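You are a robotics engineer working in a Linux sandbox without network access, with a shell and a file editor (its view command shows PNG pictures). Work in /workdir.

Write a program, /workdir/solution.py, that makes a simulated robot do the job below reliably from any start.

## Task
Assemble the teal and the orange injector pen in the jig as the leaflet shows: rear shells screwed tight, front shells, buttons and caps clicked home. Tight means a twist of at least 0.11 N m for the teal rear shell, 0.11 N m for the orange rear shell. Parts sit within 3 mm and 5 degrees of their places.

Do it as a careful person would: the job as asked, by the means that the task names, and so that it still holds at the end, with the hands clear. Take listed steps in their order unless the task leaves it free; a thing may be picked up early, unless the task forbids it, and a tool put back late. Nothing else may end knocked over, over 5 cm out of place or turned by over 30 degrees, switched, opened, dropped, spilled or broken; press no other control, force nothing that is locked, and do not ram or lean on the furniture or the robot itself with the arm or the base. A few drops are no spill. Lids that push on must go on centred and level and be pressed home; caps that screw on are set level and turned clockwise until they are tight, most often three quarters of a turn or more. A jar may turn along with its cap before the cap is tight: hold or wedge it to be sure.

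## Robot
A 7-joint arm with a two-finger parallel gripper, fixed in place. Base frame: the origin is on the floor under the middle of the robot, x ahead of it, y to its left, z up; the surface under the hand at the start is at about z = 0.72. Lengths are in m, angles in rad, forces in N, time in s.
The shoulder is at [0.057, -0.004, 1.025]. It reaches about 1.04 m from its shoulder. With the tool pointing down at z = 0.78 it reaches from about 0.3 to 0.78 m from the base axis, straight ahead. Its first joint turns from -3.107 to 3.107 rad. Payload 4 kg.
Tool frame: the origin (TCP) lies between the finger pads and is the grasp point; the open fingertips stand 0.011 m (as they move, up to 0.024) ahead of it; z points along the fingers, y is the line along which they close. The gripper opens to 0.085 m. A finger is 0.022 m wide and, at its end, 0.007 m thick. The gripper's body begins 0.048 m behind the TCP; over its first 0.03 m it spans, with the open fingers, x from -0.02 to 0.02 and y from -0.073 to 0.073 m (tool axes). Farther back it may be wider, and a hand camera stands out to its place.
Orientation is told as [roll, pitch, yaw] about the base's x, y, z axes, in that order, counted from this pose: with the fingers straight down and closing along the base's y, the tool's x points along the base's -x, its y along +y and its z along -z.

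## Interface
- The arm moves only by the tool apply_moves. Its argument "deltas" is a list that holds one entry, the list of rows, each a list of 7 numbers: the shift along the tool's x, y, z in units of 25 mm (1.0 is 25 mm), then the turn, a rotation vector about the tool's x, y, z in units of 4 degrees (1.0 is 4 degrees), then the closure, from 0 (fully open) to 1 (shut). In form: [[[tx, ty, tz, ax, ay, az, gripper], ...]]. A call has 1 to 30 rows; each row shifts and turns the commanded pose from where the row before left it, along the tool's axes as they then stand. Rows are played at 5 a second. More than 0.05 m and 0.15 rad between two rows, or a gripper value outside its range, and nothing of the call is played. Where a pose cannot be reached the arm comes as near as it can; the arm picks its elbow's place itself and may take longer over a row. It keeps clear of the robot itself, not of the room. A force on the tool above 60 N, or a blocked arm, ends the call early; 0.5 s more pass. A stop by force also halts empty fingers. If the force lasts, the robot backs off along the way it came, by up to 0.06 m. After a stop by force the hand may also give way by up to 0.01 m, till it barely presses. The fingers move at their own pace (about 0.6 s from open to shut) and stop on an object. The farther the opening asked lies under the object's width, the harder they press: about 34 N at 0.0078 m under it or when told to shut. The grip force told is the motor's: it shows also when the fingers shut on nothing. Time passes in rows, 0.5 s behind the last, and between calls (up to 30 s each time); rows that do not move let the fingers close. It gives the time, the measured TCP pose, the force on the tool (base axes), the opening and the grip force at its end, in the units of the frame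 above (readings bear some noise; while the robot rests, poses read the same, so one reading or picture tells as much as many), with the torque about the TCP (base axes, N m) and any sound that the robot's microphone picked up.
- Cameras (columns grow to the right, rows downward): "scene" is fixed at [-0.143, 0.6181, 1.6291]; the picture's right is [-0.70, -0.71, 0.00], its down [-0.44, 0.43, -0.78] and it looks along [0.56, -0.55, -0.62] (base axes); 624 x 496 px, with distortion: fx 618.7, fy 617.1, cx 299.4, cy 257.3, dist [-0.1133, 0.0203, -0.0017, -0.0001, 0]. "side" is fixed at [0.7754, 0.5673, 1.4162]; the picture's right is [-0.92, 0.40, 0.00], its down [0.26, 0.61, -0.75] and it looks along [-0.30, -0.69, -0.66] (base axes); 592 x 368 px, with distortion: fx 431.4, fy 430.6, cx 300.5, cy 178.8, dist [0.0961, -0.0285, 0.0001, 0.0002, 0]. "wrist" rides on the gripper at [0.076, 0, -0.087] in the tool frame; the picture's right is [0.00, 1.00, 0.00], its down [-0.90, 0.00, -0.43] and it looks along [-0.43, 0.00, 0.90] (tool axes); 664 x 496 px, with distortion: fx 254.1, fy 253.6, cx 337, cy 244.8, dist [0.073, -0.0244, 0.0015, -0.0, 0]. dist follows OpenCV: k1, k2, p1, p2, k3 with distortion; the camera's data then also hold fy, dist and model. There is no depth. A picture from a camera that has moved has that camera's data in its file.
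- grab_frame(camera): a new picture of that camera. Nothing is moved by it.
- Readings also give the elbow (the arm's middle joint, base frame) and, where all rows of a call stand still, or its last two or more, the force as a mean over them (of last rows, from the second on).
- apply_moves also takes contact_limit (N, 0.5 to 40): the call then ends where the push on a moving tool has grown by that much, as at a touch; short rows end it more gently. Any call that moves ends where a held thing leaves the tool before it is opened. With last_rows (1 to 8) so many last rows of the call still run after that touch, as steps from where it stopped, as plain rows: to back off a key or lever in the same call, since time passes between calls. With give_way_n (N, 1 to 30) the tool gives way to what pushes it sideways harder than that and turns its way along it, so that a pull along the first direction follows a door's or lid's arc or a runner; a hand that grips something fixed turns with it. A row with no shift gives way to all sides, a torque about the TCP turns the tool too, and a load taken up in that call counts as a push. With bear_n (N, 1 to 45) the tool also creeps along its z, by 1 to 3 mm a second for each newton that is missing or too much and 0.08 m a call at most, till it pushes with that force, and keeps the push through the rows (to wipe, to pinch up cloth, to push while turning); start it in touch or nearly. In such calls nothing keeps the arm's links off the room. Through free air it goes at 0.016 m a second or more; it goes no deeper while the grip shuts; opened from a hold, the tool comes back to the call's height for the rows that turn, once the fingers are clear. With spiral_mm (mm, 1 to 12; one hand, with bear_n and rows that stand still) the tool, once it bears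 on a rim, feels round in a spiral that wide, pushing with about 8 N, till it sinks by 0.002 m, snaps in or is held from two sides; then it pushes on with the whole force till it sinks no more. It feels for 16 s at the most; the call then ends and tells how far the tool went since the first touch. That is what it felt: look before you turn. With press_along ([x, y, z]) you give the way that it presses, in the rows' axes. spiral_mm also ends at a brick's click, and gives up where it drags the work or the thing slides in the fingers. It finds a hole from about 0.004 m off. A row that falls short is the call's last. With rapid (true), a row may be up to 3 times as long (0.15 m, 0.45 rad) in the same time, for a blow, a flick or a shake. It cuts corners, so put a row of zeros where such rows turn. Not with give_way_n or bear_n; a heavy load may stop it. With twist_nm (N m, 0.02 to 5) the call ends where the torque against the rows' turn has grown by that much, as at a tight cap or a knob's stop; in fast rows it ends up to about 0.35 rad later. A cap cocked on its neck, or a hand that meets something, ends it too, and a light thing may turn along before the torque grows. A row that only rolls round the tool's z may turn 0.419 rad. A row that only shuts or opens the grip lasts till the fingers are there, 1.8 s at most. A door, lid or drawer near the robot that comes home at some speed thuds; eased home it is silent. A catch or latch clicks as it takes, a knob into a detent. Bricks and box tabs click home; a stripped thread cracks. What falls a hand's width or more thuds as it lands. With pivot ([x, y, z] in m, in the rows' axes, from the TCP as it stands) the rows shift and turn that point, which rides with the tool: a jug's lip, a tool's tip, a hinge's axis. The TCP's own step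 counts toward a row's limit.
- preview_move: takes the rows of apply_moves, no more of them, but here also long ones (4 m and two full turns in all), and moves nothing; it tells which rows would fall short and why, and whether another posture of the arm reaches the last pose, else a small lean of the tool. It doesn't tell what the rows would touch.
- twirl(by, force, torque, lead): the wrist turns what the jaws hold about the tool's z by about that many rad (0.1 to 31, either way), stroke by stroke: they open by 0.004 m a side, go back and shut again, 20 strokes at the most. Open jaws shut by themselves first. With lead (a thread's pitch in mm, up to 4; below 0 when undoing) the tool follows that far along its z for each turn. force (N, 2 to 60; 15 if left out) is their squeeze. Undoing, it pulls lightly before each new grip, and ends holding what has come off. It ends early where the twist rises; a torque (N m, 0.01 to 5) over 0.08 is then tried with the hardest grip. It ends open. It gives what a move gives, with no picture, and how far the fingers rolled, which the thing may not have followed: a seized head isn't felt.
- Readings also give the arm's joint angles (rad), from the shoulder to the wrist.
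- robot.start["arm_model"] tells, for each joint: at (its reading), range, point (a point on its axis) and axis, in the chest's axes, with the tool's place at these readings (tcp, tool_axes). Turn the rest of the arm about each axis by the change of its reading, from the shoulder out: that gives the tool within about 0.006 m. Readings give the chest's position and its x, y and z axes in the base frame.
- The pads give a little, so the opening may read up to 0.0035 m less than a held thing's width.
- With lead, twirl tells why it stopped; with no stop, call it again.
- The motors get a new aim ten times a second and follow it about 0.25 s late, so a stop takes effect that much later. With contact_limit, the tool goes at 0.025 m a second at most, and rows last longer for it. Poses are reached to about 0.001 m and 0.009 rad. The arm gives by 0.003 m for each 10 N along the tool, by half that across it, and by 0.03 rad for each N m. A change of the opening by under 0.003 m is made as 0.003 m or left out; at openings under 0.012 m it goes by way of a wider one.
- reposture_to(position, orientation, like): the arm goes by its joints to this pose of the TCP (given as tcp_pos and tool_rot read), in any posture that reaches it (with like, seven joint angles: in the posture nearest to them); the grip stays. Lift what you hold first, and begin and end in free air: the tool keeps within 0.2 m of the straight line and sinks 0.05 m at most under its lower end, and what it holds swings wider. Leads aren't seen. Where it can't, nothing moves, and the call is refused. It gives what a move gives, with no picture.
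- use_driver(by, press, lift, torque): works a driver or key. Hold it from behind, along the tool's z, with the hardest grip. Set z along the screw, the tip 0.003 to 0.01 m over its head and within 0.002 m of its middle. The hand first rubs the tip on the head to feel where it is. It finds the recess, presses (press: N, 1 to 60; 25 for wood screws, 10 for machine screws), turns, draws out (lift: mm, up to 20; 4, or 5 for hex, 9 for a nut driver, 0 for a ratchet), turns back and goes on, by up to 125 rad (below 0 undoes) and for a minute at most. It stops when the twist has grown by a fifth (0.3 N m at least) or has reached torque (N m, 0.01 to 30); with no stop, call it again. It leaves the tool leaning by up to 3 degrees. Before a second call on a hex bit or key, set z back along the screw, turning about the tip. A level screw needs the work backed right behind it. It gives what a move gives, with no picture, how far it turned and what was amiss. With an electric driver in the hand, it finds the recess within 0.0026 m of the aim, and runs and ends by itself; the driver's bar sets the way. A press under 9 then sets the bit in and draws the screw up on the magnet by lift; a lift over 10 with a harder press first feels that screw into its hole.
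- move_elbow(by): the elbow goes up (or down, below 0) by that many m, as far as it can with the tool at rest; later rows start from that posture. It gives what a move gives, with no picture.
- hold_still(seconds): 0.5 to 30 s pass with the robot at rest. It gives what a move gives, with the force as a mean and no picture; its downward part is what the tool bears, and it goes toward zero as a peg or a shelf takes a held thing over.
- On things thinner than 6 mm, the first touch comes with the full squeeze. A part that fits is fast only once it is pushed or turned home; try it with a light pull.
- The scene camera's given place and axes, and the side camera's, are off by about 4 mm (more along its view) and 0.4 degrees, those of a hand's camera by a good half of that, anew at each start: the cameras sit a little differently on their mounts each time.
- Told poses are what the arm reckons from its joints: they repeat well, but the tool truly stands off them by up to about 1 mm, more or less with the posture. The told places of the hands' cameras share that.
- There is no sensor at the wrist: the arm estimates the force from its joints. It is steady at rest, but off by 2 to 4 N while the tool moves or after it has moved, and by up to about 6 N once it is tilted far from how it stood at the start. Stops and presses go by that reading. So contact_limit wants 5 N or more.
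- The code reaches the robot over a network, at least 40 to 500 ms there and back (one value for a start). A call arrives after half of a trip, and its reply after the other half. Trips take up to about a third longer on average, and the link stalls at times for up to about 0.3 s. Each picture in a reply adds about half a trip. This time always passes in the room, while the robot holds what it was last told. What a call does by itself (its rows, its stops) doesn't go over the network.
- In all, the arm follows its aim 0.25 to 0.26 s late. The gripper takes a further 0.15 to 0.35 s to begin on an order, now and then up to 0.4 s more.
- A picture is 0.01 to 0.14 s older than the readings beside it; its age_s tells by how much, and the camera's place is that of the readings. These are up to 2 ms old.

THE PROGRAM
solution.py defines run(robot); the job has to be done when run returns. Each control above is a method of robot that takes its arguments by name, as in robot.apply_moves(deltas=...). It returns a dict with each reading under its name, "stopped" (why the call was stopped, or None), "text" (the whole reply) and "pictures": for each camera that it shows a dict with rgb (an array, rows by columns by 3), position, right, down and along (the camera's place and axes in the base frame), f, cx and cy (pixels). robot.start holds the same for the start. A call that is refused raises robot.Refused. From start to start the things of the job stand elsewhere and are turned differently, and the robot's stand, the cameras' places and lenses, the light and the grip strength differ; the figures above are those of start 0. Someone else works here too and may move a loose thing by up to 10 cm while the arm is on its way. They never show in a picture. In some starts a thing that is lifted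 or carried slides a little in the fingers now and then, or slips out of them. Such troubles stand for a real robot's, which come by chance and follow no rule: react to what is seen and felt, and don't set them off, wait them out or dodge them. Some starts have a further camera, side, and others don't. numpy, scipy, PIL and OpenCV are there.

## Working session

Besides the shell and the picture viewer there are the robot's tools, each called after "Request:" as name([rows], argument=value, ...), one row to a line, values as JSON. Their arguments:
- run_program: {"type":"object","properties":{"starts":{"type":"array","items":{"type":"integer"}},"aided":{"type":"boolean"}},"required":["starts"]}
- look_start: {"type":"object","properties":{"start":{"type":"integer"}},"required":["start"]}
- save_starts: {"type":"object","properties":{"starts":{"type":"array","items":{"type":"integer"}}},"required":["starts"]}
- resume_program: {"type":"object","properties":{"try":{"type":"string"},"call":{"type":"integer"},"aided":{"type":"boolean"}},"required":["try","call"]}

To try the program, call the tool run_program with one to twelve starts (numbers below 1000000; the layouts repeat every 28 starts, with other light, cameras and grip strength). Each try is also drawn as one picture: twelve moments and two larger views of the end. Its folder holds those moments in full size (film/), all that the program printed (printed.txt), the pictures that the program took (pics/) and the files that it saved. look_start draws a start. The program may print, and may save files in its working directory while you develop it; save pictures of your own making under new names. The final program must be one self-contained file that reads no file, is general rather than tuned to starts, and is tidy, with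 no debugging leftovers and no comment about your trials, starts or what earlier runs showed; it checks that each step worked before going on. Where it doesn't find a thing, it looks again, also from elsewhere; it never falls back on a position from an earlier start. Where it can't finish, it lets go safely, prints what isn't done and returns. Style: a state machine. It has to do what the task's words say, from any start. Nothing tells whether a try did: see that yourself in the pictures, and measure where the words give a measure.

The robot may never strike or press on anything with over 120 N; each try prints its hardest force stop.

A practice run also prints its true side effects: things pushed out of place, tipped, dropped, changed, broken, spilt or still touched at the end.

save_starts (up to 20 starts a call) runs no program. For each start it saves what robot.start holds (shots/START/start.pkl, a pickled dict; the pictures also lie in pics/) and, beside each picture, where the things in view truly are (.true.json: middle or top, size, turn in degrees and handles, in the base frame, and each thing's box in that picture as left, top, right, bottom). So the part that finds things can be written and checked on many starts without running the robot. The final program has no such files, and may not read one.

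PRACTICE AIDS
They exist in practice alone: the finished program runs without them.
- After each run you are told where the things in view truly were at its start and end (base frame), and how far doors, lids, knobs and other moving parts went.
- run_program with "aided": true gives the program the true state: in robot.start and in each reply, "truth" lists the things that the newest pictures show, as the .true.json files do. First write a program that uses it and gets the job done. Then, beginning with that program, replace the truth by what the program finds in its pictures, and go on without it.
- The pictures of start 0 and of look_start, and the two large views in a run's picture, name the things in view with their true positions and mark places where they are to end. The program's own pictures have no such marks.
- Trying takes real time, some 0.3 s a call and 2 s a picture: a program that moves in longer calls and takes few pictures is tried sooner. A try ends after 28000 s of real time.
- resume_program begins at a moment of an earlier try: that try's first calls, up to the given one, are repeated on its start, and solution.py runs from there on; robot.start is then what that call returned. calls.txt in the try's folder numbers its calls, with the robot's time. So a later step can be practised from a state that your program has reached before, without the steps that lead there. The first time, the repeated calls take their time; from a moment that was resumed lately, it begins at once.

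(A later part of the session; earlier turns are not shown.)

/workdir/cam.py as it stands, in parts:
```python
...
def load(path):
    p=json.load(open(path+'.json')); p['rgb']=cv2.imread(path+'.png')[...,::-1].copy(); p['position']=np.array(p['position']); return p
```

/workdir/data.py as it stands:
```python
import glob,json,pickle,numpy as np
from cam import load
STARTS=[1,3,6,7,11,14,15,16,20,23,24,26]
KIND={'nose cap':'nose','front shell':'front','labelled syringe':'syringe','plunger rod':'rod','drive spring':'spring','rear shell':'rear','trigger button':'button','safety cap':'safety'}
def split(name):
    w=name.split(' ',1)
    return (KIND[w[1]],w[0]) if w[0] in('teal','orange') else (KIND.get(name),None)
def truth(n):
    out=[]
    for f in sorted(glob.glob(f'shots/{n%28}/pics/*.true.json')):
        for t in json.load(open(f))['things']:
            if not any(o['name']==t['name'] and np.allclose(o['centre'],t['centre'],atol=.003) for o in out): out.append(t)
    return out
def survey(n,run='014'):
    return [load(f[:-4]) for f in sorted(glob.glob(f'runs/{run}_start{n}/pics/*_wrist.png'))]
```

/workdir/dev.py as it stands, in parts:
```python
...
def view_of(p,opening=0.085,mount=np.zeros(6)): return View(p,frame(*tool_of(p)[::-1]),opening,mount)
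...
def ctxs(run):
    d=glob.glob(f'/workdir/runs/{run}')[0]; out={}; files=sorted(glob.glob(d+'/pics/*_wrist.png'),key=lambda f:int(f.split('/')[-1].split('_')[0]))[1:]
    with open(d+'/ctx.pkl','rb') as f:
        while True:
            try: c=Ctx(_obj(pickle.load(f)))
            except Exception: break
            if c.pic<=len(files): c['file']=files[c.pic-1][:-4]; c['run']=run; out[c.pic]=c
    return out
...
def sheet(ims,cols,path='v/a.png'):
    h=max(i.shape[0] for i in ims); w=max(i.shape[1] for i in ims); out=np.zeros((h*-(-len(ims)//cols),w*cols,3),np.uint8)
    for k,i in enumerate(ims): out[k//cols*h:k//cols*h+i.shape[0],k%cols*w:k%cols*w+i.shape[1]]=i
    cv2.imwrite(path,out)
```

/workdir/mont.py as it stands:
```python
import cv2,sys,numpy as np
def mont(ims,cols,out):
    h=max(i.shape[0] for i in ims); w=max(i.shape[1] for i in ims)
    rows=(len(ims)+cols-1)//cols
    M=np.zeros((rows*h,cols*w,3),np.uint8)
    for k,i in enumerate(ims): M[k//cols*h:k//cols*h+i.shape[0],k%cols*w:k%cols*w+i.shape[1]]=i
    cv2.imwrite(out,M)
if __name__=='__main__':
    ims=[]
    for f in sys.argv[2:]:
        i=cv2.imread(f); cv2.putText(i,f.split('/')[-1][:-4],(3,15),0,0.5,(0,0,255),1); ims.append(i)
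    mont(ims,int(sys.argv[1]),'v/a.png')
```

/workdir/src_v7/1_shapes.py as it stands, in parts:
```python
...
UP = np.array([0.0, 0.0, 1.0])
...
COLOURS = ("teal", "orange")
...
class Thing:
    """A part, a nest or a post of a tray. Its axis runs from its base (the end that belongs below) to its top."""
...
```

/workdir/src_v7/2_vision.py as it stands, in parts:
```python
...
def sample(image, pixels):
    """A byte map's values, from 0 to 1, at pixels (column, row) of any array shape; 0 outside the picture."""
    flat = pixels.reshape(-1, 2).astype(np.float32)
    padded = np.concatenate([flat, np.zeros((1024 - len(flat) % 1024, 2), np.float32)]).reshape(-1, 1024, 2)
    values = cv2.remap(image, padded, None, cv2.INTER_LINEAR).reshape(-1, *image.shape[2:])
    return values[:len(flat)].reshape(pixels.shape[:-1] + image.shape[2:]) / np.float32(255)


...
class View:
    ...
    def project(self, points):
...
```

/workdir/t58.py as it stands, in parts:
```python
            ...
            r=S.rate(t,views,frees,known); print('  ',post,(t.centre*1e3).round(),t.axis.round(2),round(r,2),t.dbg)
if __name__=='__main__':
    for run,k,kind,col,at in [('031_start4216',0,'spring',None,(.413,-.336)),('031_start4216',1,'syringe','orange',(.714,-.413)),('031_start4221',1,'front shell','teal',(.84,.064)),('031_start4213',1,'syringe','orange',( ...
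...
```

Request:
run_program(starts=[696321,149021,167066,51180,862290,188960,168055,455265,339982,262053,353395,332906], aided=false)

```text
start 696321: the program ran to its end; ended at 983 s after 521 calls; force stops 0; side effects: none; picture: runs/035_start696321/film.png
truly, at the start (base frame, m): teal nose cap middle [0.496, 0.178, 0.748], turned -91.0 degrees; teal labelled syringe middle [0.715, 0.186, 0.761], turned 33.0 degrees; plunger rod middle [0.707, 0.321, 0.749], turned 28.0 degrees; drive spring middle [0.603, 0.259, 0.749], turned -84.0 degrees; orange nose cap middle [0.473, -0.224, 0.748], turned -65.0 degrees; orange labelled syringe middle [0.629, 0.041, 0.761], turned 102.0 degrees; plunger rod middle [0.592, -0.128, 0.749], turned 85.0 degrees; drive spring middle [0.543, -0.102, 0.737], turned -166.0 degrees; teal front shell middle [0.56, 0.297, 0.767], turned -91.0 degrees; teal rear shell middle [0.622, 0.295, 0.774], turned -91.0 degrees; teal trigger button middle [0.498, 0.298, 0.74], turned -91.0 degrees; teal safety cap middle [0.558, 0.177, 0.743], turned -91.0 degrees; orange front shell middle [0.579, -0.308, 0.767], turned -65.0 degrees; orange rear shell middle [0.635, -0.282, 0.774], turned -65.0 degrees; orange trigger button middle [0.54, -0.337, 0.74], turned 166.0 degrees; orange safety cap middle [0.529, -0.198, 0.743], turned -65.0 degrees
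truly, at the end (base frame, m): teal nose cap middle [0.575, 0.04, 0.748], turned -151.0 degrees; teal labelled syringe middle [0.576, 0.04, 0.78], turned -21.0 degrees; plunger rod middle [0.576, -0.05, 0.832], turned -61.0 degrees; drive spring middle [0.577, -0.051, 0.853], turned 164.0 degrees; orange nose cap middle [0.575, -0.05, 0.748], turned -99.0 degrees; orange labelled syringe middle [0.576, -0.05, 0.78], turned 26.0 degrees; plunger rod middle [0.576, 0.04, 0.832], turned 72.0 degrees; drive spring middle [0.576, 0.039, 0.853], turned 179.0 degrees; teal front shell middle [0.575, 0.04, 0.771], turned -158.0 degrees; teal rear shell middle [0.575, 0.04, 0.84], turned -156.0 degrees; teal trigger button middle [0.575, 0.04, 0.883], turned -103.0 degrees; teal safety cap middle [0.576, 0.04, 0.887], turned -74.0 degrees; orange front shell middle [0.575, -0.05, 0.771], turned -110.0 degrees; orange rear shell middle [0.575, -0.05, 0.84], turned -130.0 degrees; orange trigger button middle [0.575, -0.05, 0.883], turned 104.0 degrees; orange safety cap middle [0.575, -0.05, 0.887], turned -80.0 degrees
Both pens are assembled.

start 149021: the program ran to its end; ended at 899 s after 499 calls; force stops 0; side effects: none; picture: runs/035_start149021/film.png
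truly, at the start (base frame, m): teal nose cap middle [0.496, 0.246, 0.748], turned -112.0 degrees; teal labelled syringe middle [0.602, 0.182, 0.773], turned 47.0 degrees; plunger rod middle [0.599, 0.04, 0.749], turned -125.0 degrees; drive spring middle [0.804, 0.356, 0.737], turned -64.0 degrees; orange nose cap middle [0.638, -0.137, 0.748], turned -66.0 degrees; orange labelled syringe middle [0.757, -0.11, 0.773], turned 122.0 degrees; plunger rod middle [0.759, 0.003, 0.749], turned 89.0 degrees; drive spring middle [0.55, -0.26, 0.737], turned -95.0 degrees; teal front shell middle [0.598, 0.334, 0.767], turned -112.0 degrees; teal rear shell middle [0.655, 0.311, 0.774], turned -112.0 degrees; teal trigger button middle [0.551, 0.372, 0.74], turned 160.0 degrees; teal safety cap middle [0.553, 0.223, 0.743], turned -112.0 degrees; orange front shell middle [0.743, -0.221, 0.767], turned -66.0 degrees; orange rear shell middle [0.8, -0.196, 0.774], turned -66.0 degrees; orange trigger button middle [0.687, -0.246, 0.74], turned -66.0 degrees; orange safety cap middle [0.694, -0.112, 0.743], turned -66.0 degrees
truly, at the end (base frame, m): teal nose cap middle [0.676, 0.091, 0.748], turned -179.0 degrees; teal labelled syringe middle [0.676, 0.091, 0.78], turned -14.0 degrees; plunger rod middle [0.676, 0.091, 0.832], turned -172.0 degrees; drive spring middle [0.677, 0.09, 0.853], turned -101.0 degrees; orange nose cap middle [0.675, 0.001, 0.748], turned -101.0 degrees; orange labelled syringe middle [0.675, 0.0, 0.78], turned 83.0 degrees; plunger rod middle [0.675, 0.0, 0.832], turned 71.0 degrees; drive spring middle [0.676, 0.001, 0.853], turned -117.0 degrees; teal front shell middle [0.676, 0.091, 0.771], turned -170.0 degrees; teal rear shell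 middle [0.676, 0.091, 0.84], turned 180.0 degrees; teal trigger button middle [0.676, 0.091, 0.883], turned 131.0 degrees; teal safety cap middle [0.676, 0.091, 0.886], turned -112.0 degrees; orange front shell middle [0.675, 0.001, 0.771], turned -97.0 degrees; orange rear shell middle [0.675, 0.001, 0.84], turned -85.0 degrees; orange trigger button middle [0.675, 0.001, 0.883], turned -16.0 degrees; orange safety cap middle [0.675, 0.001, 0.886], turned -26.0 degrees
Both pens are assembled.

start 167066: the program ran to its end; ended at 968 s after 522 calls; force stops 0; side effects: none; picture: runs/035_start167066/film.png
truly, at the start (base frame, m): teal nose cap middle [0.501, 0.208, 0.748], turned -92.0 degrees; teal labelled syringe middle [0.642, 0.143, 0.761], turned -107.0 degrees; plunger rod middle [0.604, 0.009, 0.761], turned -46.0 degrees; drive spring middle [0.656, 0.103, 0.737], turned -155.0 degrees; orange nose cap middle [0.566, -0.136, 0.748], turned -103.0 degrees; orange labelled syringe middle [0.542, -0.064, 0.761], turned -71.0 degrees; plunger rod middle [0.456, -0.003, 0.749], turned 111.0 degrees; drive spring middle [0.463, 0.121, 0.737], turned 44.0 degrees; teal front shell middle [0.566, 0.326, 0.767], turned -92.0 degrees; teal rear shell middle [0.628, 0.325, 0.774], turned -92.0 degrees; teal trigger button middle [0.504, 0.328, 0.74], turned -92.0 degrees; teal safety cap middle [0.563, 0.206, 0.743], turned -92.0 degrees; orange front shell middle [0.6, -0.267, 0.767], turned -103.0 degrees; orange rear shell middle [0.66, -0.28, 0.774], turned -103.0 degrees; orange trigger button middle [0.54, -0.253, 0.74], turned -103.0 degrees; orange safety cap middle [0.627, -0.15, 0.743], turned -103.0 degrees
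truly, at the end (base frame, m): teal nose cap middle [0.575, 0.09, 0.748], turned -148.0 degrees; teal labelled syringe middle [0.575, 0.09, 0.78], turned 147.0 degrees; plunger rod middle [0.575, 0.001, 0.832], turned -95.0 degrees; drive spring middle [0.575, 0.001, 0.853], turned 89.0 degrees; orange nose cap middle [0.575, 0.001, 0.748], turned -122.0 degrees; orange labelled syringe middle [0.575, 0.001, 0.78], turned -111.0 degrees; plunger rod middle [0.575, 0.09, 0.832], turned 78.0 degrees; drive spring middle [0.576, 0.089, 0.853], turned 27.0 degrees; teal front shell middle [0.575, 0.09, 0.771], turned -155.0 degrees; teal rear shell middle [0.575, 0.09, 0.84], turned -153.0 degrees; teal trigger button middle [0.575, 0.09, 0.883], turned -101.0 degrees; teal safety cap middle [0.575, 0.09, 0.887], turned -87.0 degrees; orange front shell middle [0.575, 0.001, 0.771], turned -127.0 degrees; orange rear shell middle [0.575, 0.001, 0.84], turned -99.0 degrees; orange trigger button middle [0.575, 0.001, 0.883], turned -78.0 degrees; orange safety cap middle [0.575, 0.001, 0.886], turned -59.0 degrees
Both pens are assembled.

start 51180: the program ran to its end; ended at 1040 s after 537 calls; force stops 0; side effects: none; picture: runs/035_start51180/film.png
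truly, at the start (base frame, m): teal nose cap middle [0.65, 0.286, 0.748], turned -99.0 degrees; teal labelled syringe middle [0.858, 0.258, 0.761], turned -108.0 degrees; plunger rod middle [0.583, 0.22, 0.749], turned -146.0 degrees; drive spring middle [0.586, 0.395, 0.737], turned -73.0 degrees; orange nose cap middle [0.598, -0.112, 0.748], turned -75.0 degrees; orange labelled syringe middle [0.728, 0.108, 0.773], turned -177.0 degrees; plunger rod middle [0.647, 0.072, 0.749], turned 64.0 degrees; drive spring middle [0.784, 0.179, 0.737], turned -36.0 degrees; teal front shell middle [0.73, 0.395, 0.767], turned -99.0 degrees; teal rear shell middle [0.791, 0.386, 0.774], turned -99.0 degrees; teal trigger button middle [0.668, 0.405, 0.74], turned -99.0 degrees; teal safety cap middle [0.711, 0.277, 0.743], turned -99.0 degrees; orange front shell middle [0.689, -0.212, 0.767], turned -75.0 degrees; orange rear shell middle [0.749, -0.196, 0.774], turned -75.0 degrees; orange trigger button middle [0.608, -0.222, 0.74], turned 131.0 degrees; orange safety cap middle [0.658, -0.096, 0.743], turned -75.0 degrees
truly, at the end (base frame, m): teal nose cap middle [0.725, 0.141, 0.748], turned -172.0 degrees; teal labelled syringe middle [0.725, 0.14, 0.78], turned 180.0 degrees; plunger rod middle [0.725, 0.05, 0.832], turned 153.0 degrees; drive spring middle [0.725, 0.051, 0.853], turned -119.0 degrees; orange nose cap middle [0.725, 0.05, 0.748], turned -102.0 degrees; orange labelled syringe middle [0.726, 0.05, 0.78], turned 123.0 degrees; plunger rod middle [0.725, 0.14, 0.832], turned 17.0 degrees; drive spring middle [0.725, 0.14, 0.853], turned -29.0 degrees; teal front shell middle [0.725, 0.141, 0.771], turned -174.0 degrees; teal rear shell middle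 [0.725, 0.141, 0.84], turned -172.0 degrees; teal trigger button middle [0.725, 0.141, 0.883], turned -106.0 degrees; teal safety cap middle [0.725, 0.141, 0.886], turned -139.0 degrees; orange front shell middle [0.725, 0.05, 0.771], turned -96.0 degrees; orange rear shell middle [0.725, 0.05, 0.84], turned -99.0 degrees; orange trigger button middle [0.725, 0.05, 0.883], turned 155.0 degrees; orange safety cap middle [0.726, 0.05, 0.887], turned -48.0 degrees
Both pens are assembled.

start 862290: the program ran to its end; ended at 897 s after 491 calls; force stops 0; side effects: none; picture: runs/035_start862290/film.png
truly, at the start (base frame, m): teal nose cap middle [0.506, 0.18, 0.748], turned -89.0 degrees; teal labelled syringe middle [0.724, 0.14, 0.761], turned 161.0 degrees; plunger rod middle [0.579, 0.407, 0.749], turned -108.0 degrees; drive spring middle [0.614, 0.216, 0.749], turned 135.0 degrees; orange nose cap middle [0.556, -0.129, 0.748], turned -93.0 degrees; orange labelled syringe middle [0.528, 0.02, 0.761], turned -115.0 degrees; plunger rod middle [0.796, -0.145, 0.749], turned -135.0 degrees; drive spring middle [0.548, 0.08, 0.737], turned 81.0 degrees; teal front shell middle [0.566, 0.3, 0.767], turned -89.0 degrees; teal rear shell middle [0.628, 0.301, 0.774], turned -89.0 degrees; teal trigger button middle [0.504, 0.3, 0.74], turned -89.0 degrees; teal safety cap middle [0.568, 0.18, 0.743], turned -89.0 degrees; orange front shell middle [0.611, -0.253, 0.767], turned -93.0 degrees; orange rear shell middle [0.673, -0.256, 0.774], turned -93.0 degrees; orange trigger button middle [0.549, -0.249, 0.74], turned -93.0 degrees; orange safety cap middle [0.618, -0.133, 0.743], turned -93.0 degrees
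truly, at the end (base frame, m): teal nose cap middle [0.675, 0.091, 0.748], turned -148.0 degrees; teal labelled syringe middle [0.676, 0.091, 0.78], turned 36.0 degrees; plunger rod middle [0.675, 0.0, 0.832], turned 173.0 degrees; drive spring middle [0.676, -0.001, 0.853], turned 60.0 degrees; orange nose cap middle [0.675, 0.0, 0.748], turned -168.0 degrees; orange labelled syringe middle [0.675, 0.0, 0.78], turned -160.0 degrees; plunger rod middle [0.675, 0.091, 0.832], turned -164.0 degrees; drive spring middle [0.675, 0.091, 0.853], turned 64.0 degrees; teal front shell middle [0.675, 0.091, 0.771], turned -155.0 degrees; teal rear shell middle [0.675, 0.091, 0.84], turned -153.0 degrees; teal trigger button middle [0.675, 0.091, 0.883], turned -97.0 degrees; teal safety cap middle [0.675, 0.091, 0.886], turned -68.0 degrees; orange front shell middle [0.675, 0.0, 0.771], turned -114.0 degrees; orange rear shell middle [0.675, 0.0, 0.84], turned -132.0 degrees; orange trigger button middle [0.675, 0.0, 0.883], turned -26.0 degrees; orange safety cap middle [0.675, 0.0, 0.886], turned -50.0 degrees
Both pens are assembled.

start 188960: the program ran to its end; ended at 970 s after 546 calls; force stops 0; side effects: none; picture: runs/035_start188960/film.png
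truly, at the start (base frame, m): teal nose cap middle [0.531, 0.173, 0.748], turned -128.0 degrees; teal labelled syringe middle [0.529, -0.012, 0.761], turned -89.0 degrees; plunger rod middle [0.618, 0.114, 0.761], turned 171.0 degrees; drive spring middle [0.718, -0.058, 0.737], turned -145.0 degrees; orange nose cap middle [0.443, -0.244, 0.748], turned -76.0 degrees; orange labelled syringe middle [0.714, -0.413, 0.761], turned 114.0 degrees; plunger rod middle [0.65, -0.107, 0.761], turned -107.0 degrees; drive spring middle [0.413, -0.336, 0.728], turned 105.0 degrees; teal front shell middle [0.654, 0.23, 0.767], turned -128.0 degrees; teal rear shell middle [0.703, 0.192, 0.774], turned -128.0 degrees; teal trigger button middle [0.626, 0.273, 0.74], turned 101.0 degrees; teal safety cap middle [0.58, 0.135, 0.743], turned -128.0 degrees; orange front shell middle [0.533, -0.345, 0.767], turned -76.0 degrees; orange rear shell middle [0.593, -0.33, 0.774], turned -76.0 degrees; orange trigger button middle [0.473, -0.36, 0.74], turned -76.0 degrees; orange safety cap middle [0.503, -0.229, 0.743], turned -76.0 degrees
truly, at the end (base frame, m): teal nose cap middle [0.625, -0.01, 0.748], turned 164.0 degrees; teal labelled syringe middle [0.626, -0.01, 0.78], turned -134.0 degrees; plunger rod middle [0.626, -0.01, 0.832], turned 108.0 degrees; drive spring middle [0.627, -0.01, 0.853], turned -102.0 degrees; orange nose cap middle [0.625, -0.1, 0.748], turned -108.0 degrees; orange labelled syringe middle [0.625, -0.1, 0.78], turned -172.0 degrees; plunger rod middle [0.625, -0.1, 0.832], turned -159.0 degrees; drive spring middle [0.626, -0.101, 0.853], turned -157.0 degrees; teal front shell middle [0.625, -0.01, 0.771], turned 179.0 degrees; teal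 rear shell middle [0.625, -0.01, 0.84], turned 140.0 degrees; teal trigger button middle [0.625, -0.01, 0.883], turned 61.0 degrees; teal safety cap middle [0.625, -0.01, 0.887], turned -111.0 degrees; orange front shell middle [0.625, -0.1, 0.771], turned -105.0 degrees; orange rear shell middle [0.625, -0.1, 0.84], turned -107.0 degrees; orange trigger button middle [0.625, -0.1, 0.883], turned -49.0 degrees; orange safety cap middle [0.625, -0.1, 0.886], turned -15.0 degrees
Both pens are assembled.

start 168055: the program ran to its end; ended at 1085 s after 530 calls; force stops 0; side effects: none; picture: runs/035_start168055/film.png
truly, at the start (base frame, m): teal nose cap middle [0.55, 0.29, 0.748], turned -94.0 degrees; teal labelled syringe middle [0.426, 0.153, 0.761], turned -86.0 degrees; plunger rod middle [0.474, 0.384, 0.749], turned 156.0 degrees; drive spring middle [0.643, 0.193, 0.737], turned -30.0 degrees; orange nose cap middle [0.469, -0.01, 0.748], turned -88.0 degrees; orange labelled syringe middle [0.467, -0.086, 0.773], turned -166.0 degrees; plunger rod middle [0.565, 0.049, 0.749], turned -76.0 degrees; drive spring middle [0.506, -0.083, 0.749], turned -28.0 degrees; teal front shell middle [0.62, 0.405, 0.767], turned -94.0 degrees; teal rear shell middle [0.682, 0.401, 0.774], turned -94.0 degrees; teal trigger button middle [0.558, 0.41, 0.74], turned -94.0 degrees; teal safety cap middle [0.611, 0.286, 0.743], turned -94.0 degrees; orange front shell middle [0.536, -0.127, 0.767], turned -88.0 degrees; orange rear shell middle [0.598, -0.125, 0.774], turned -88.0 degrees; orange trigger button middle [0.474, -0.13, 0.74], turned -88.0 degrees; orange safety cap middle [0.531, -0.008, 0.743], turned -88.0 degrees
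truly, at the end (base frame, m): teal nose cap middle [0.575, 0.19, 0.748], turned -153.0 degrees; teal labelled syringe middle [0.575, 0.19, 0.78], turned -137.0 degrees; plunger rod middle [0.575, 0.19, 0.832], turned 85.0 degrees; drive spring middle [0.575, 0.189, 0.853], turned -93.0 degrees; orange nose cap middle [0.576, 0.1, 0.748], turned -29.0 degrees; orange labelled syringe middle [0.576, 0.1, 0.78], turned 7.0 degrees; plunger rod middle [0.575, 0.1, 0.832], turned 85.0 degrees; drive spring middle [0.574, 0.1, 0.853], turned 145.0 degrees; teal front shell middle [0.575, 0.19, 0.771], turned -159.0 degrees; teal rear shell middle [0.575, 0.19, 0.84], turned -140.0 degrees; teal trigger button middle [0.575, 0.19, 0.883], turned -113.0 degrees; teal safety cap middle [0.575, 0.19, 0.886], turned -86.0 degrees; orange front shell middle [0.576, 0.1, 0.771], turned 89.0 degrees; orange rear shell middle [0.576, 0.1, 0.84], turned 87.0 degrees; orange trigger button middle [0.576, 0.1, 0.883], turned -48.0 degrees; orange safety cap middle [0.576, 0.1, 0.886], turned -47.0 degrees
Both pens are assembled.

start 455265: the program ran to its end; ended at 1096 s after 498 calls; force stops 0; side effects: none; picture: runs/035_start455265/film.png
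truly, at the start (base frame, m): teal nose cap middle [0.542, 0.169, 0.748], turned -95.0 degrees; teal labelled syringe middle [0.763, 0.126, 0.761], turned 153.0 degrees; plunger rod middle [0.559, 0.24, 0.761], turned 161.0 degrees; drive spring middle [0.746, 0.248, 0.737], turned 29.0 degrees; orange nose cap middle [0.531, -0.122, 0.748], turned -104.0 degrees; orange labelled syringe middle [0.652, -0.356, 0.761], turned 19.0 degrees; plunger rod middle [0.624, 0.015, 0.761], turned 99.0 degrees; drive spring middle [0.5, -0.065, 0.737], turned 58.0 degrees; teal front shell middle [0.615, 0.282, 0.767], turned -95.0 degrees; teal rear shell middle [0.677, 0.277, 0.774], turned -95.0 degrees; teal trigger button middle [0.553, 0.288, 0.74], turned -95.0 degrees; teal safety cap middle [0.604, 0.163, 0.743], turned -95.0 degrees; orange front shell middle [0.561, -0.254, 0.767], turned -104.0 degrees; orange rear shell middle [0.621, -0.269, 0.774], turned -104.0 degrees; orange trigger button middle [0.501, -0.238, 0.74], turned -104.0 degrees; orange safety cap middle [0.591, -0.138, 0.743], turned -104.0 degrees
truly, at the end (base frame, m): teal nose cap middle [0.625, 0.04, 0.748], turned -161.0 degrees; teal labelled syringe middle [0.625, 0.04, 0.78], turned -114.0 degrees; plunger rod middle [0.625, -0.05, 0.832], turned 83.0 degrees; drive spring middle [0.626, -0.051, 0.853], turned -75.0 degrees; orange nose cap middle [0.625, -0.05, 0.748], turned -144.0 degrees; orange labelled syringe middle [0.625, -0.049, 0.78], turned -128.0 degrees; plunger rod middle [0.625, 0.04, 0.832], turned 50.0 degrees; drive spring middle [0.625, 0.04, 0.853], turned 61.0 degrees; teal front shell middle [0.625, 0.04, 0.771], turned -168.0 degrees; teal rear shell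 middle [0.625, 0.04, 0.84], turned 179.0 degrees; teal trigger button middle [0.625, 0.04, 0.883], turned -119.0 degrees; teal safety cap middle [0.625, 0.04, 0.886], turned -76.0 degrees; orange front shell middle [0.625, -0.05, 0.771], turned -132.0 degrees; orange rear shell middle [0.625, -0.05, 0.84], turned -133.0 degrees; orange trigger button middle [0.625, -0.05, 0.883], turned -99.0 degrees; orange safety cap middle [0.625, -0.05, 0.887], turned -51.0 degrees
Both pens are assembled.

start 339982: the program ran to its end; ended at 978 s after 541 calls; force stops 0; side effects: none; picture: runs/035_start339982/film.png
truly, at the start (base frame, m): teal nose cap middle [0.573, 0.15, 0.748], turned -90.0 degrees; teal labelled syringe middle [0.518, 0.312, 0.761], turned 10.0 degrees; plunger rod middle [0.741, 0.265, 0.749], turned -115.0 degrees; drive spring middle [0.738, 0.061, 0.737], turned 21.0 degrees; orange nose cap middle [0.543, -0.178, 0.748], turned -83.0 degrees; orange labelled syringe middle [0.565, -0.021, 0.761], turned -60.0 degrees; plunger rod middle [0.742, -0.224, 0.729], turned -85.0 degrees; drive spring middle [0.675, -0.009, 0.737], turned 125.0 degrees; teal front shell middle [0.635, 0.27, 0.767], turned -90.0 degrees; teal rear shell middle [0.697, 0.27, 0.774], turned -90.0 degrees; teal trigger button middle [0.573, 0.27, 0.74], turned -90.0 degrees; teal safety cap middle [0.635, 0.15, 0.743], turned -90.0 degrees; orange front shell middle [0.621, -0.289, 0.767], turned -83.0 degrees; orange rear shell middle [0.682, -0.281, 0.774], turned -83.0 degrees; orange trigger button middle [0.541, -0.285, 0.74], turned -145.0 degrees; orange safety cap middle [0.605, -0.17, 0.743], turned -83.0 degrees
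truly, at the end (base frame, m): teal nose cap middle [0.625, 0.04, 0.748], turned -143.0 degrees; plunger rod middle [0.626, -0.05, 0.832], turned 29.0 degrees; drive spring middle [0.624, 0.04, 0.853], turned 74.0 degrees; orange nose cap middle [0.625, -0.05, 0.748], turned -96.0 degrees; orange labelled syringe middle [0.626, -0.05, 0.78], turned -104.0 degrees; plunger rod middle [0.624, 0.041, 0.832], turned -66.0 degrees; drive spring middle [0.626, -0.051, 0.853], turned 63.0 degrees; teal front shell middle [0.625, 0.04, 0.771], turned -150.0 degrees; teal rear shell middle [0.625, 0.04, 0.84], turned 167.0 degrees; teal trigger button middle [0.625, 0.04, 0.883], turned -112.0 degrees; teal safety cap middle [0.625, 0.04, 0.886], turned -85.0 degrees; orange front shell middle [0.625, -0.05, 0.771], turned -104.0 degrees; orange rear shell middle [0.625, -0.05, 0.84], turned -106.0 degrees; orange trigger button middle [0.625, -0.05, 0.883], turned -122.0 degrees; orange safety cap middle [0.625, -0.05, 0.886], turned -102.0 degrees; orange pen parts rack middle [0.613, -0.229, 0.744], turned -83.0 degrees
Both pens are assembled.

start 262053: the program ran to its end; ended at 1055 s after 548 calls; force stops 0; side effects: none; picture: runs/035_start262053/film.png
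truly, at the start (base frame, m): teal nose cap middle [0.526, 0.055, 0.748], turned -78.0 degrees; teal labelled syringe middle [0.494, 0.261, 0.761], turned 20.0 degrees; plunger rod middle [0.746, 0.136, 0.749], turned -75.0 degrees; drive spring middle [0.76, 0.284, 0.737], turned -81.0 degrees; orange nose cap middle [0.591, -0.184, 0.748], turned -106.0 degrees; orange labelled syringe middle [0.597, -0.104, 0.773], turned -4.0 degrees; plunger rod middle [0.647, -0.035, 0.761], turned 128.0 degrees; drive spring middle [0.488, -0.307, 0.737], turned -149.0 degrees; teal front shell middle [0.562, 0.185, 0.767], turned -78.0 degrees; teal rear shell middle [0.623, 0.198, 0.774], turned -78.0 degrees; teal trigger button middle [0.501, 0.172, 0.74], turned -78.0 degrees; teal safety cap middle [0.587, 0.068, 0.743], turned -78.0 degrees; orange front shell middle [0.618, -0.317, 0.767], turned -106.0 degrees; orange rear shell middle [0.677, -0.334, 0.774], turned -106.0 degrees; orange trigger button middle [0.558, -0.3, 0.74], turned -106.0 degrees; orange safety cap middle [0.65, -0.201, 0.743], turned -106.0 degrees
truly, at the end (base frame, m): teal nose cap middle [0.625, -0.01, 0.748], turned -128.0 degrees; teal labelled syringe middle [0.626, -0.01, 0.78], turned -51.0 degrees; orange nose cap middle [0.625, -0.1, 0.748], turned -146.0 degrees; orange labelled syringe middle [0.625, -0.1, 0.78], turned -43.0 degrees; plunger rod middle [0.626, -0.009, 0.832], turned 86.0 degrees; drive spring middle [0.624, -0.101, 0.853], turned 170.0 degrees; teal front shell middle [0.625, -0.01, 0.771], turned -139.0 degrees; teal rear shell middle [0.625, -0.01, 0.84], turned -102.0 degrees; teal trigger button middle [0.625, -0.01, 0.883], turned -106.0 degrees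; teal safety cap middle [0.625, -0.01, 0.886], turned -45.0 degrees; orange front shell middle [0.625, -0.1, 0.771], turned -136.0 degrees; orange rear shell middle [0.625, -0.1, 0.84], turned -137.0 degrees; orange trigger button middle [0.625, -0.1, 0.883], turned -85.0 degrees; orange safety cap middle [0.625, -0.1, 0.886], turned -127.0 degrees; teal pen parts rack middle [0.575, 0.126, 0.744], turned -78.0 degrees; orange pen parts rack middle [0.634, -0.259, 0.744], turned -106.0 degrees
Both pens are assembled.

start 353395: the program ran to its end; ended at 1065 s after 530 calls; force stops 0; side effects: none; picture: runs/035_start353395/film.png
truly, at the start (base frame, m): teal nose cap middle [0.539, 0.162, 0.748], turned -111.0 degrees; teal labelled syringe middle [0.636, 0.037, 0.761], turned -127.0 degrees; plunger rod middle [0.778, -0.042, 0.749], turned 96.0 degrees; drive spring middle [0.68, 0.152, 0.749], turned 137.0 degrees; orange nose cap middle [0.624, -0.178, 0.748], turned -88.0 degrees; orange labelled syringe middle [0.728, 0.003, 0.773], turned -104.0 degrees; plunger rod middle [0.604, -0.053, 0.749], turned 73.0 degrees; drive spring middle [0.648, -0.065, 0.737], turned 122.0 degrees; teal front shell middle [0.639, 0.253, 0.767], turned -111.0 degrees; teal rear shell middle [0.697, 0.231, 0.774], turned -111.0 degrees; teal trigger button middle [0.576, 0.294, 0.74], turned -66.0 degrees; teal safety cap middle [0.597, 0.141, 0.743], turned -111.0 degrees; orange front shell middle [0.689, -0.297, 0.767], turned -88.0 degrees; orange rear shell middle [0.751, -0.295, 0.774], turned -88.0 degrees; orange trigger button middle [0.627, -0.298, 0.74], turned -88.0 degrees; orange safety cap middle [0.686, -0.177, 0.743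], turned -88.0 degrees
truly, at the end (base frame, m): teal nose cap middle [0.725, 0.04, 0.748], turned -169.0 degrees; teal labelled syringe middle [0.725, 0.04, 0.78], turned -173.0 degrees; plunger rod middle [0.726, -0.05, 0.832], turned -42.0 degrees; drive spring middle [0.725, 0.039, 0.853], turned 7.0 degrees; orange nose cap middle [0.725, -0.05, 0.748], turned -137.0 degrees; orange labelled syringe middle [0.726, -0.05, 0.78], turned -139.0 degrees; plunger rod middle [0.725, 0.04, 0.832], turned 36.0 degrees; drive spring middle [0.726, -0.05, 0.853], turned 63.0 degrees; teal front shell middle [0.725, 0.04, 0.771], turned -160.0 degrees; teal rear shell middle [0.725, 0.04, 0.84], turned 143.0 degrees; teal trigger button middle [0.725, 0.04, 0.883], turned -149.0 degrees; teal safety cap middle [0.726, 0.04, 0.887], turned -151.0 degrees; orange front shell middle [0.725, -0.05, 0.771], turned -115.0 degrees; orange rear shell middle [0.725, -0.05, 0.84], turned -72.0 degrees; orange trigger button middle [0.725, -0.05, 0.883], turned -67.0 degrees; orange safety cap middle [0.725, -0.05, 0.886], turned -93.0 degrees
Both pens are assembled.

start 332906: the program ran to its end; ended at 996 s after 489 calls; force stops 0; side effects: none; picture: runs/035_start332906/film.png
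truly, at the start (base frame, m): teal nose cap middle [0.472, 0.078, 0.748], turned -112.0 degrees; teal labelled syringe middle [0.665, -0.203, 0.761], turned 82.0 degrees; plunger rod middle [0.632, 0.091, 0.761], turned 49.0 degrees; drive spring middle [0.721, 0.156, 0.737], turned 164.0 degrees; orange nose cap middle [0.484, -0.338, 0.748], turned -106.0 degrees; orange labelled syringe middle [0.491, -0.382, 0.773], turned 150.0 degrees; plunger rod middle [0.727, -0.324, 0.749], turned -127.0 degrees; drive spring middle [0.463, -0.061, 0.737], turned -85.0 degrees; teal front shell middle [0.574, 0.166, 0.767], turned -112.0 degrees; teal rear shell middle [0.632, 0.143, 0.774], turned -112.0 degrees; teal trigger button middle [0.517, 0.189, 0.74], turned -112.0 degrees; teal safety cap middle [0.53, 0.055, 0.743], turned -112.0 degrees; orange front shell middle [0.511, -0.471, 0.767], turned -106.0 degrees; orange rear shell middle [0.57, -0.488, 0.774], turned -106.0 degrees; orange trigger button middle [0.451, -0.454, 0.74], turned -106.0 degrees; orange safety cap middle [0.543, -0.355, 0.743], turned -106.0 degrees
truly, at the end (base frame, m): teal nose cap middle [0.575, -0.109, 0.748], turned -176.0 degrees; teal labelled syringe middle [0.576, -0.109, 0.78], turned 46.0 degrees; plunger rod middle [0.576, -0.109, 0.832], turned -56.0 degrees; drive spring middle [0.576, -0.2, 0.853], turned 52.0 degrees; orange nose cap middle [0.576, -0.199, 0.748], turned -92.0 degrees; orange labelled syringe middle [0.575, -0.199, 0.78], turned 121.0 degrees; plunger rod middle [0.575, -0.199, 0.832], turned -171.0 degrees; drive spring middle [0.576, -0.109, 0.853], turned -157.0 degrees; teal front shell middle [0.575, -0.109, 0.771], turned 179.0 degrees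; teal rear shell middle [0.575, -0.109, 0.84], turned -178.0 degrees; teal trigger button middle [0.575, -0.109, 0.883], turned -114.0 degrees; teal safety cap middle [0.575, -0.109, 0.886], turned -98.0 degrees; orange front shell middle [0.576, -0.199, 0.771], turned -145.0 degrees; orange rear shell middle [0.576, -0.199, 0.84], turned 152.0 degrees; orange trigger button middle [0.576, -0.199, 0.883], turned -94.0 degrees; orange safety cap middle [0.576, -0.199, 0.886], turned -122.0 degrees
Both pens are assembled.
```

```bash
cd /workdir; head -5 runs/035_start262053/calls.txt | cut -c1-200; grep -c . runs/035_start262053/calls.txt; for d in runs/035_*; do echo "== $d: $(cat $d/printed.txt | cut -c1-110 | tr '\n' '|') snaps $(grep -c snap $d/calls.txt) thuds $(grep -c thud $d/calls.txt) $(ls $d/pics/*_wrist.png | wc -l) pics"; done; ls runs/035_start262053/pics | tail -4
```

```text
1 4.1 s reposture_to
2 5.0 s apply_moves
3 8.8 s apply_moves
4 9.0 s grab_frame
5 11.6 s apply_moves
548
== runs/035_start149021: Both pens are assembled.| snaps 0 thuds 0 117 pics
== runs/035_start167066: Both pens are assembled.| snaps 0 thuds 0 126 pics
== runs/035_start168055: Both pens are assembled.| snaps 0 thuds 0 126 pics
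== runs/035_start188960: Both pens are assembled.| snaps 0 thuds 0 136 pics
== runs/035_start262053: Both pens are assembled.| snaps 0 thuds 0 131 pics
== runs/035_start332906: Both pens are assembled.| snaps 0 thuds 0 116 pics
== runs/035_start339982: Both pens are assembled.| snaps 0 thuds 0 133 pics
== runs/035_start353395: Both pens are assembled.| snaps 0 thuds 0 130 pics
== runs/035_start455265: Both pens are assembled.| snaps 0 thuds 0 119 pics
== runs/035_start51180: Both pens are assembled.| snaps 0 thuds 0 132 pics
== runs/035_start696321: Both pens are assembled.| snaps 0 thuds 0 127 pics
== runs/035_start862290: Both pens are assembled.| snaps 0 thuds 0 116 pics
589_wrist.json
589_wrist.png
592_wrist.json
592_wrist.png
```

View /workdir/runs/035_start262053/film.png

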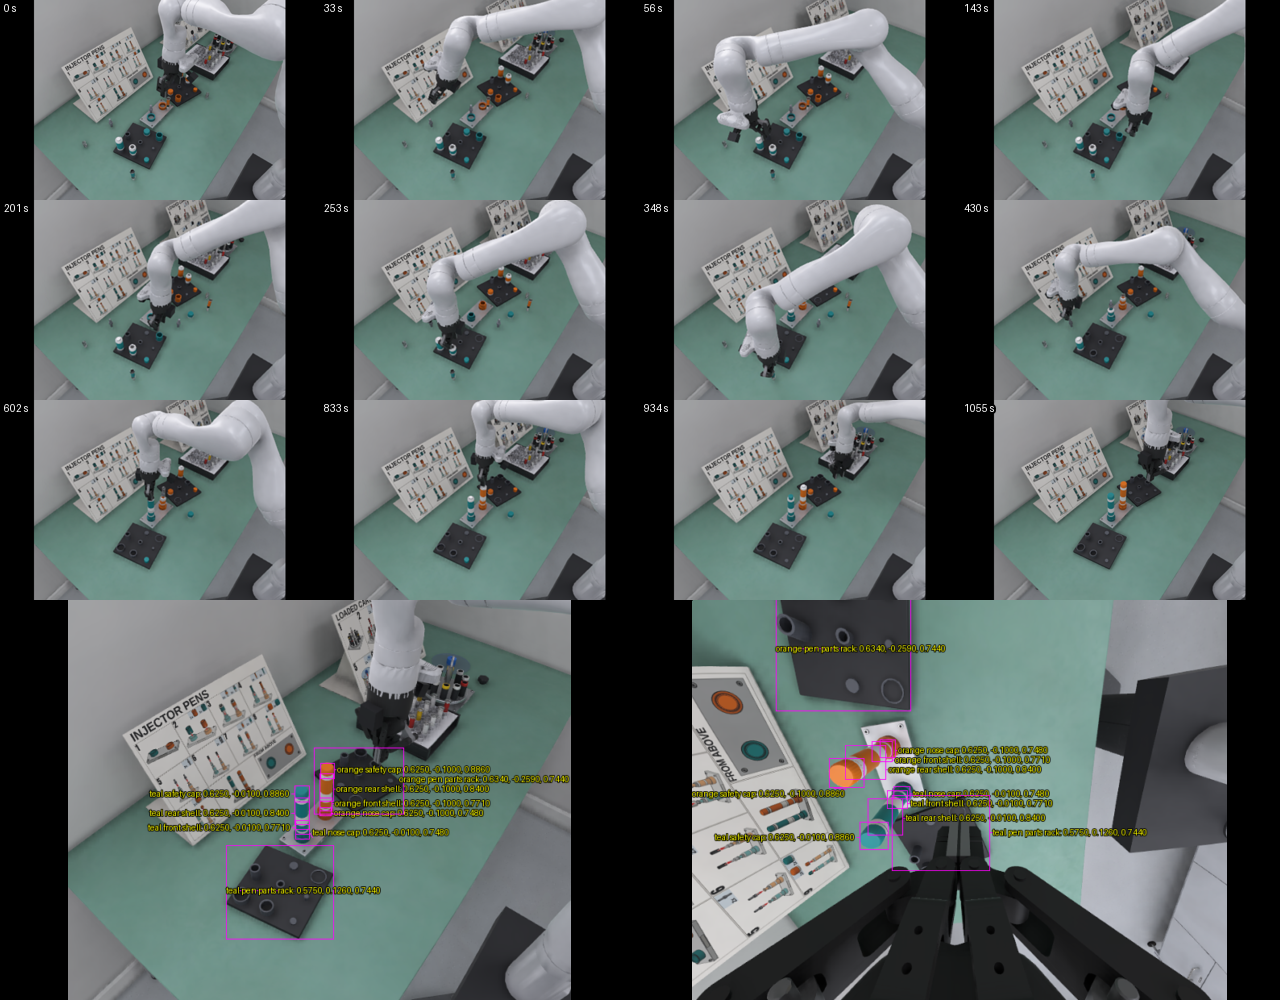

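```bash
cd /workdir && cat > t72.py <<'E'
# wrist pictures that look at the jig just before the first rear shell goes on (final builds: no ctx)
from dev import *
import re,json
def show(run,jig,n=2):
    d=f'runs/{run}'; files=sorted(glob.glob(d+'/pics/*_wrist.png'),key=lambda f:int(f.split('/')[-1].split('_')[0]))
    out=[]
    for f in files:
        p=load(f[:-4]); v=view_of(p,0.03); c=np.array([*jig,0.83]); 
        px=v.project(c[None])[0]
        if np.linalg.norm(v.eye-c)<.26 and 60<px[0]<600 and 60<px[1]<400:
            pens=[Thing('rear shell',col,np.array([jig[0],jig[1]+dy,.798]),UP) for col,dy in zip(COLOURS,(.045,-.045))]
            hue=[sample(v.looks[t.colour],v.project(np.array([[*t.base[:2],.86]])))[0] for t in pens]
            out.append((f,v,px,max(hue)))
    return out
if __name__=='__main__':
    ims=[]
    for run,jig,lo,hi in eval(sys.argv[1]):
        o=[x for x in show(run,jig) if lo<=int(x[0].split('/')[-1].split('_')[0])<=hi]
        print(run,[x[0].split('/')[-1][:3] for x in o])
        for f,v,px,h in o[-4:]:
            im=cv2.copyMakeBorder(cv2.imread(f),150,150,150,150,0); x,y=np.int32(px); im=cv2.resize(im[y+30:y+270,x+20:x+280],None,fx=1.25,fy=1.25,interpolation=cv2.INTER_CUBIC)
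            cv2.putText(im,run[9:]+' '+f.split('/')[-1][:3],(5,20),0,0.6,(0,0,255),2); ims.append(im)
    sheet(ims,4)
E
for r in 262053 339982; do awk 'NR>1{if($2-t>14 && $2>400 && !s){print FILENAME, $0; s=1}} {t=$2}' runs/035_start$r/calls.txt; done; ls runs/035_start262053/pics/*_wrist.png | sed 's/.*pics.//; s/_wrist.png//' | tr '\n' ' '
```

```text
runs/035_start262053/calls.txt 331 571.4 s apply_moves
runs/035_start339982/calls.txt 381 678.1 s apply_moves
000 005 008 010 013 015 018 020 023 025 028 030 033 035 038 040 043 045 048 050 053 055 058 060 064 066 072 075 082 085 087 093 095 103 106 108 114 116 123 127 129 134 137 143 147 149 154 156 163 166 169 174 176 183 186 200 202 207 210 216 219 232 235 240 242 249 252 254 259 262 268 271 273 279 281 287 290 293 298 300 306 309 312 314 316 318 324 326 332 335 337 339 342 347 349 355 359 361 366 368 378 381 431 433 438 440 447 450 499 501 506 508 514 518 520 525 527 533 536 544 546 551 554 560 563 573 575 580 582 589 592 
```

```bash
cd /workdir && ls runs/035_start339982/pics/*_wrist.png | sed 's/.*pics.//; s/_wrist.png//' | tr '\n' ' ' | cut -c280-480; OMP_NUM_THREADS=1 python3 t72.py "[('035_start262053',(.625,-.055),325,360),('035_start339982',(.625,-.005),200,300)]"
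```

```text
 258 260 265 267 274 277 279 284 286 293 296 298 305 307 313 316 319 321 323 328 330 337 340 342 344 346 351 353 360 363 365 370 373 379 383 433 435 440 442 449 452 501 503 508 510 516 519 521 526 528 
035_start262053 ['326', '332', '347', '349', '355']
035_start339982 ['214', '216', '226', '246', '248', '258', '260', '265', '267', '284', '286']
```

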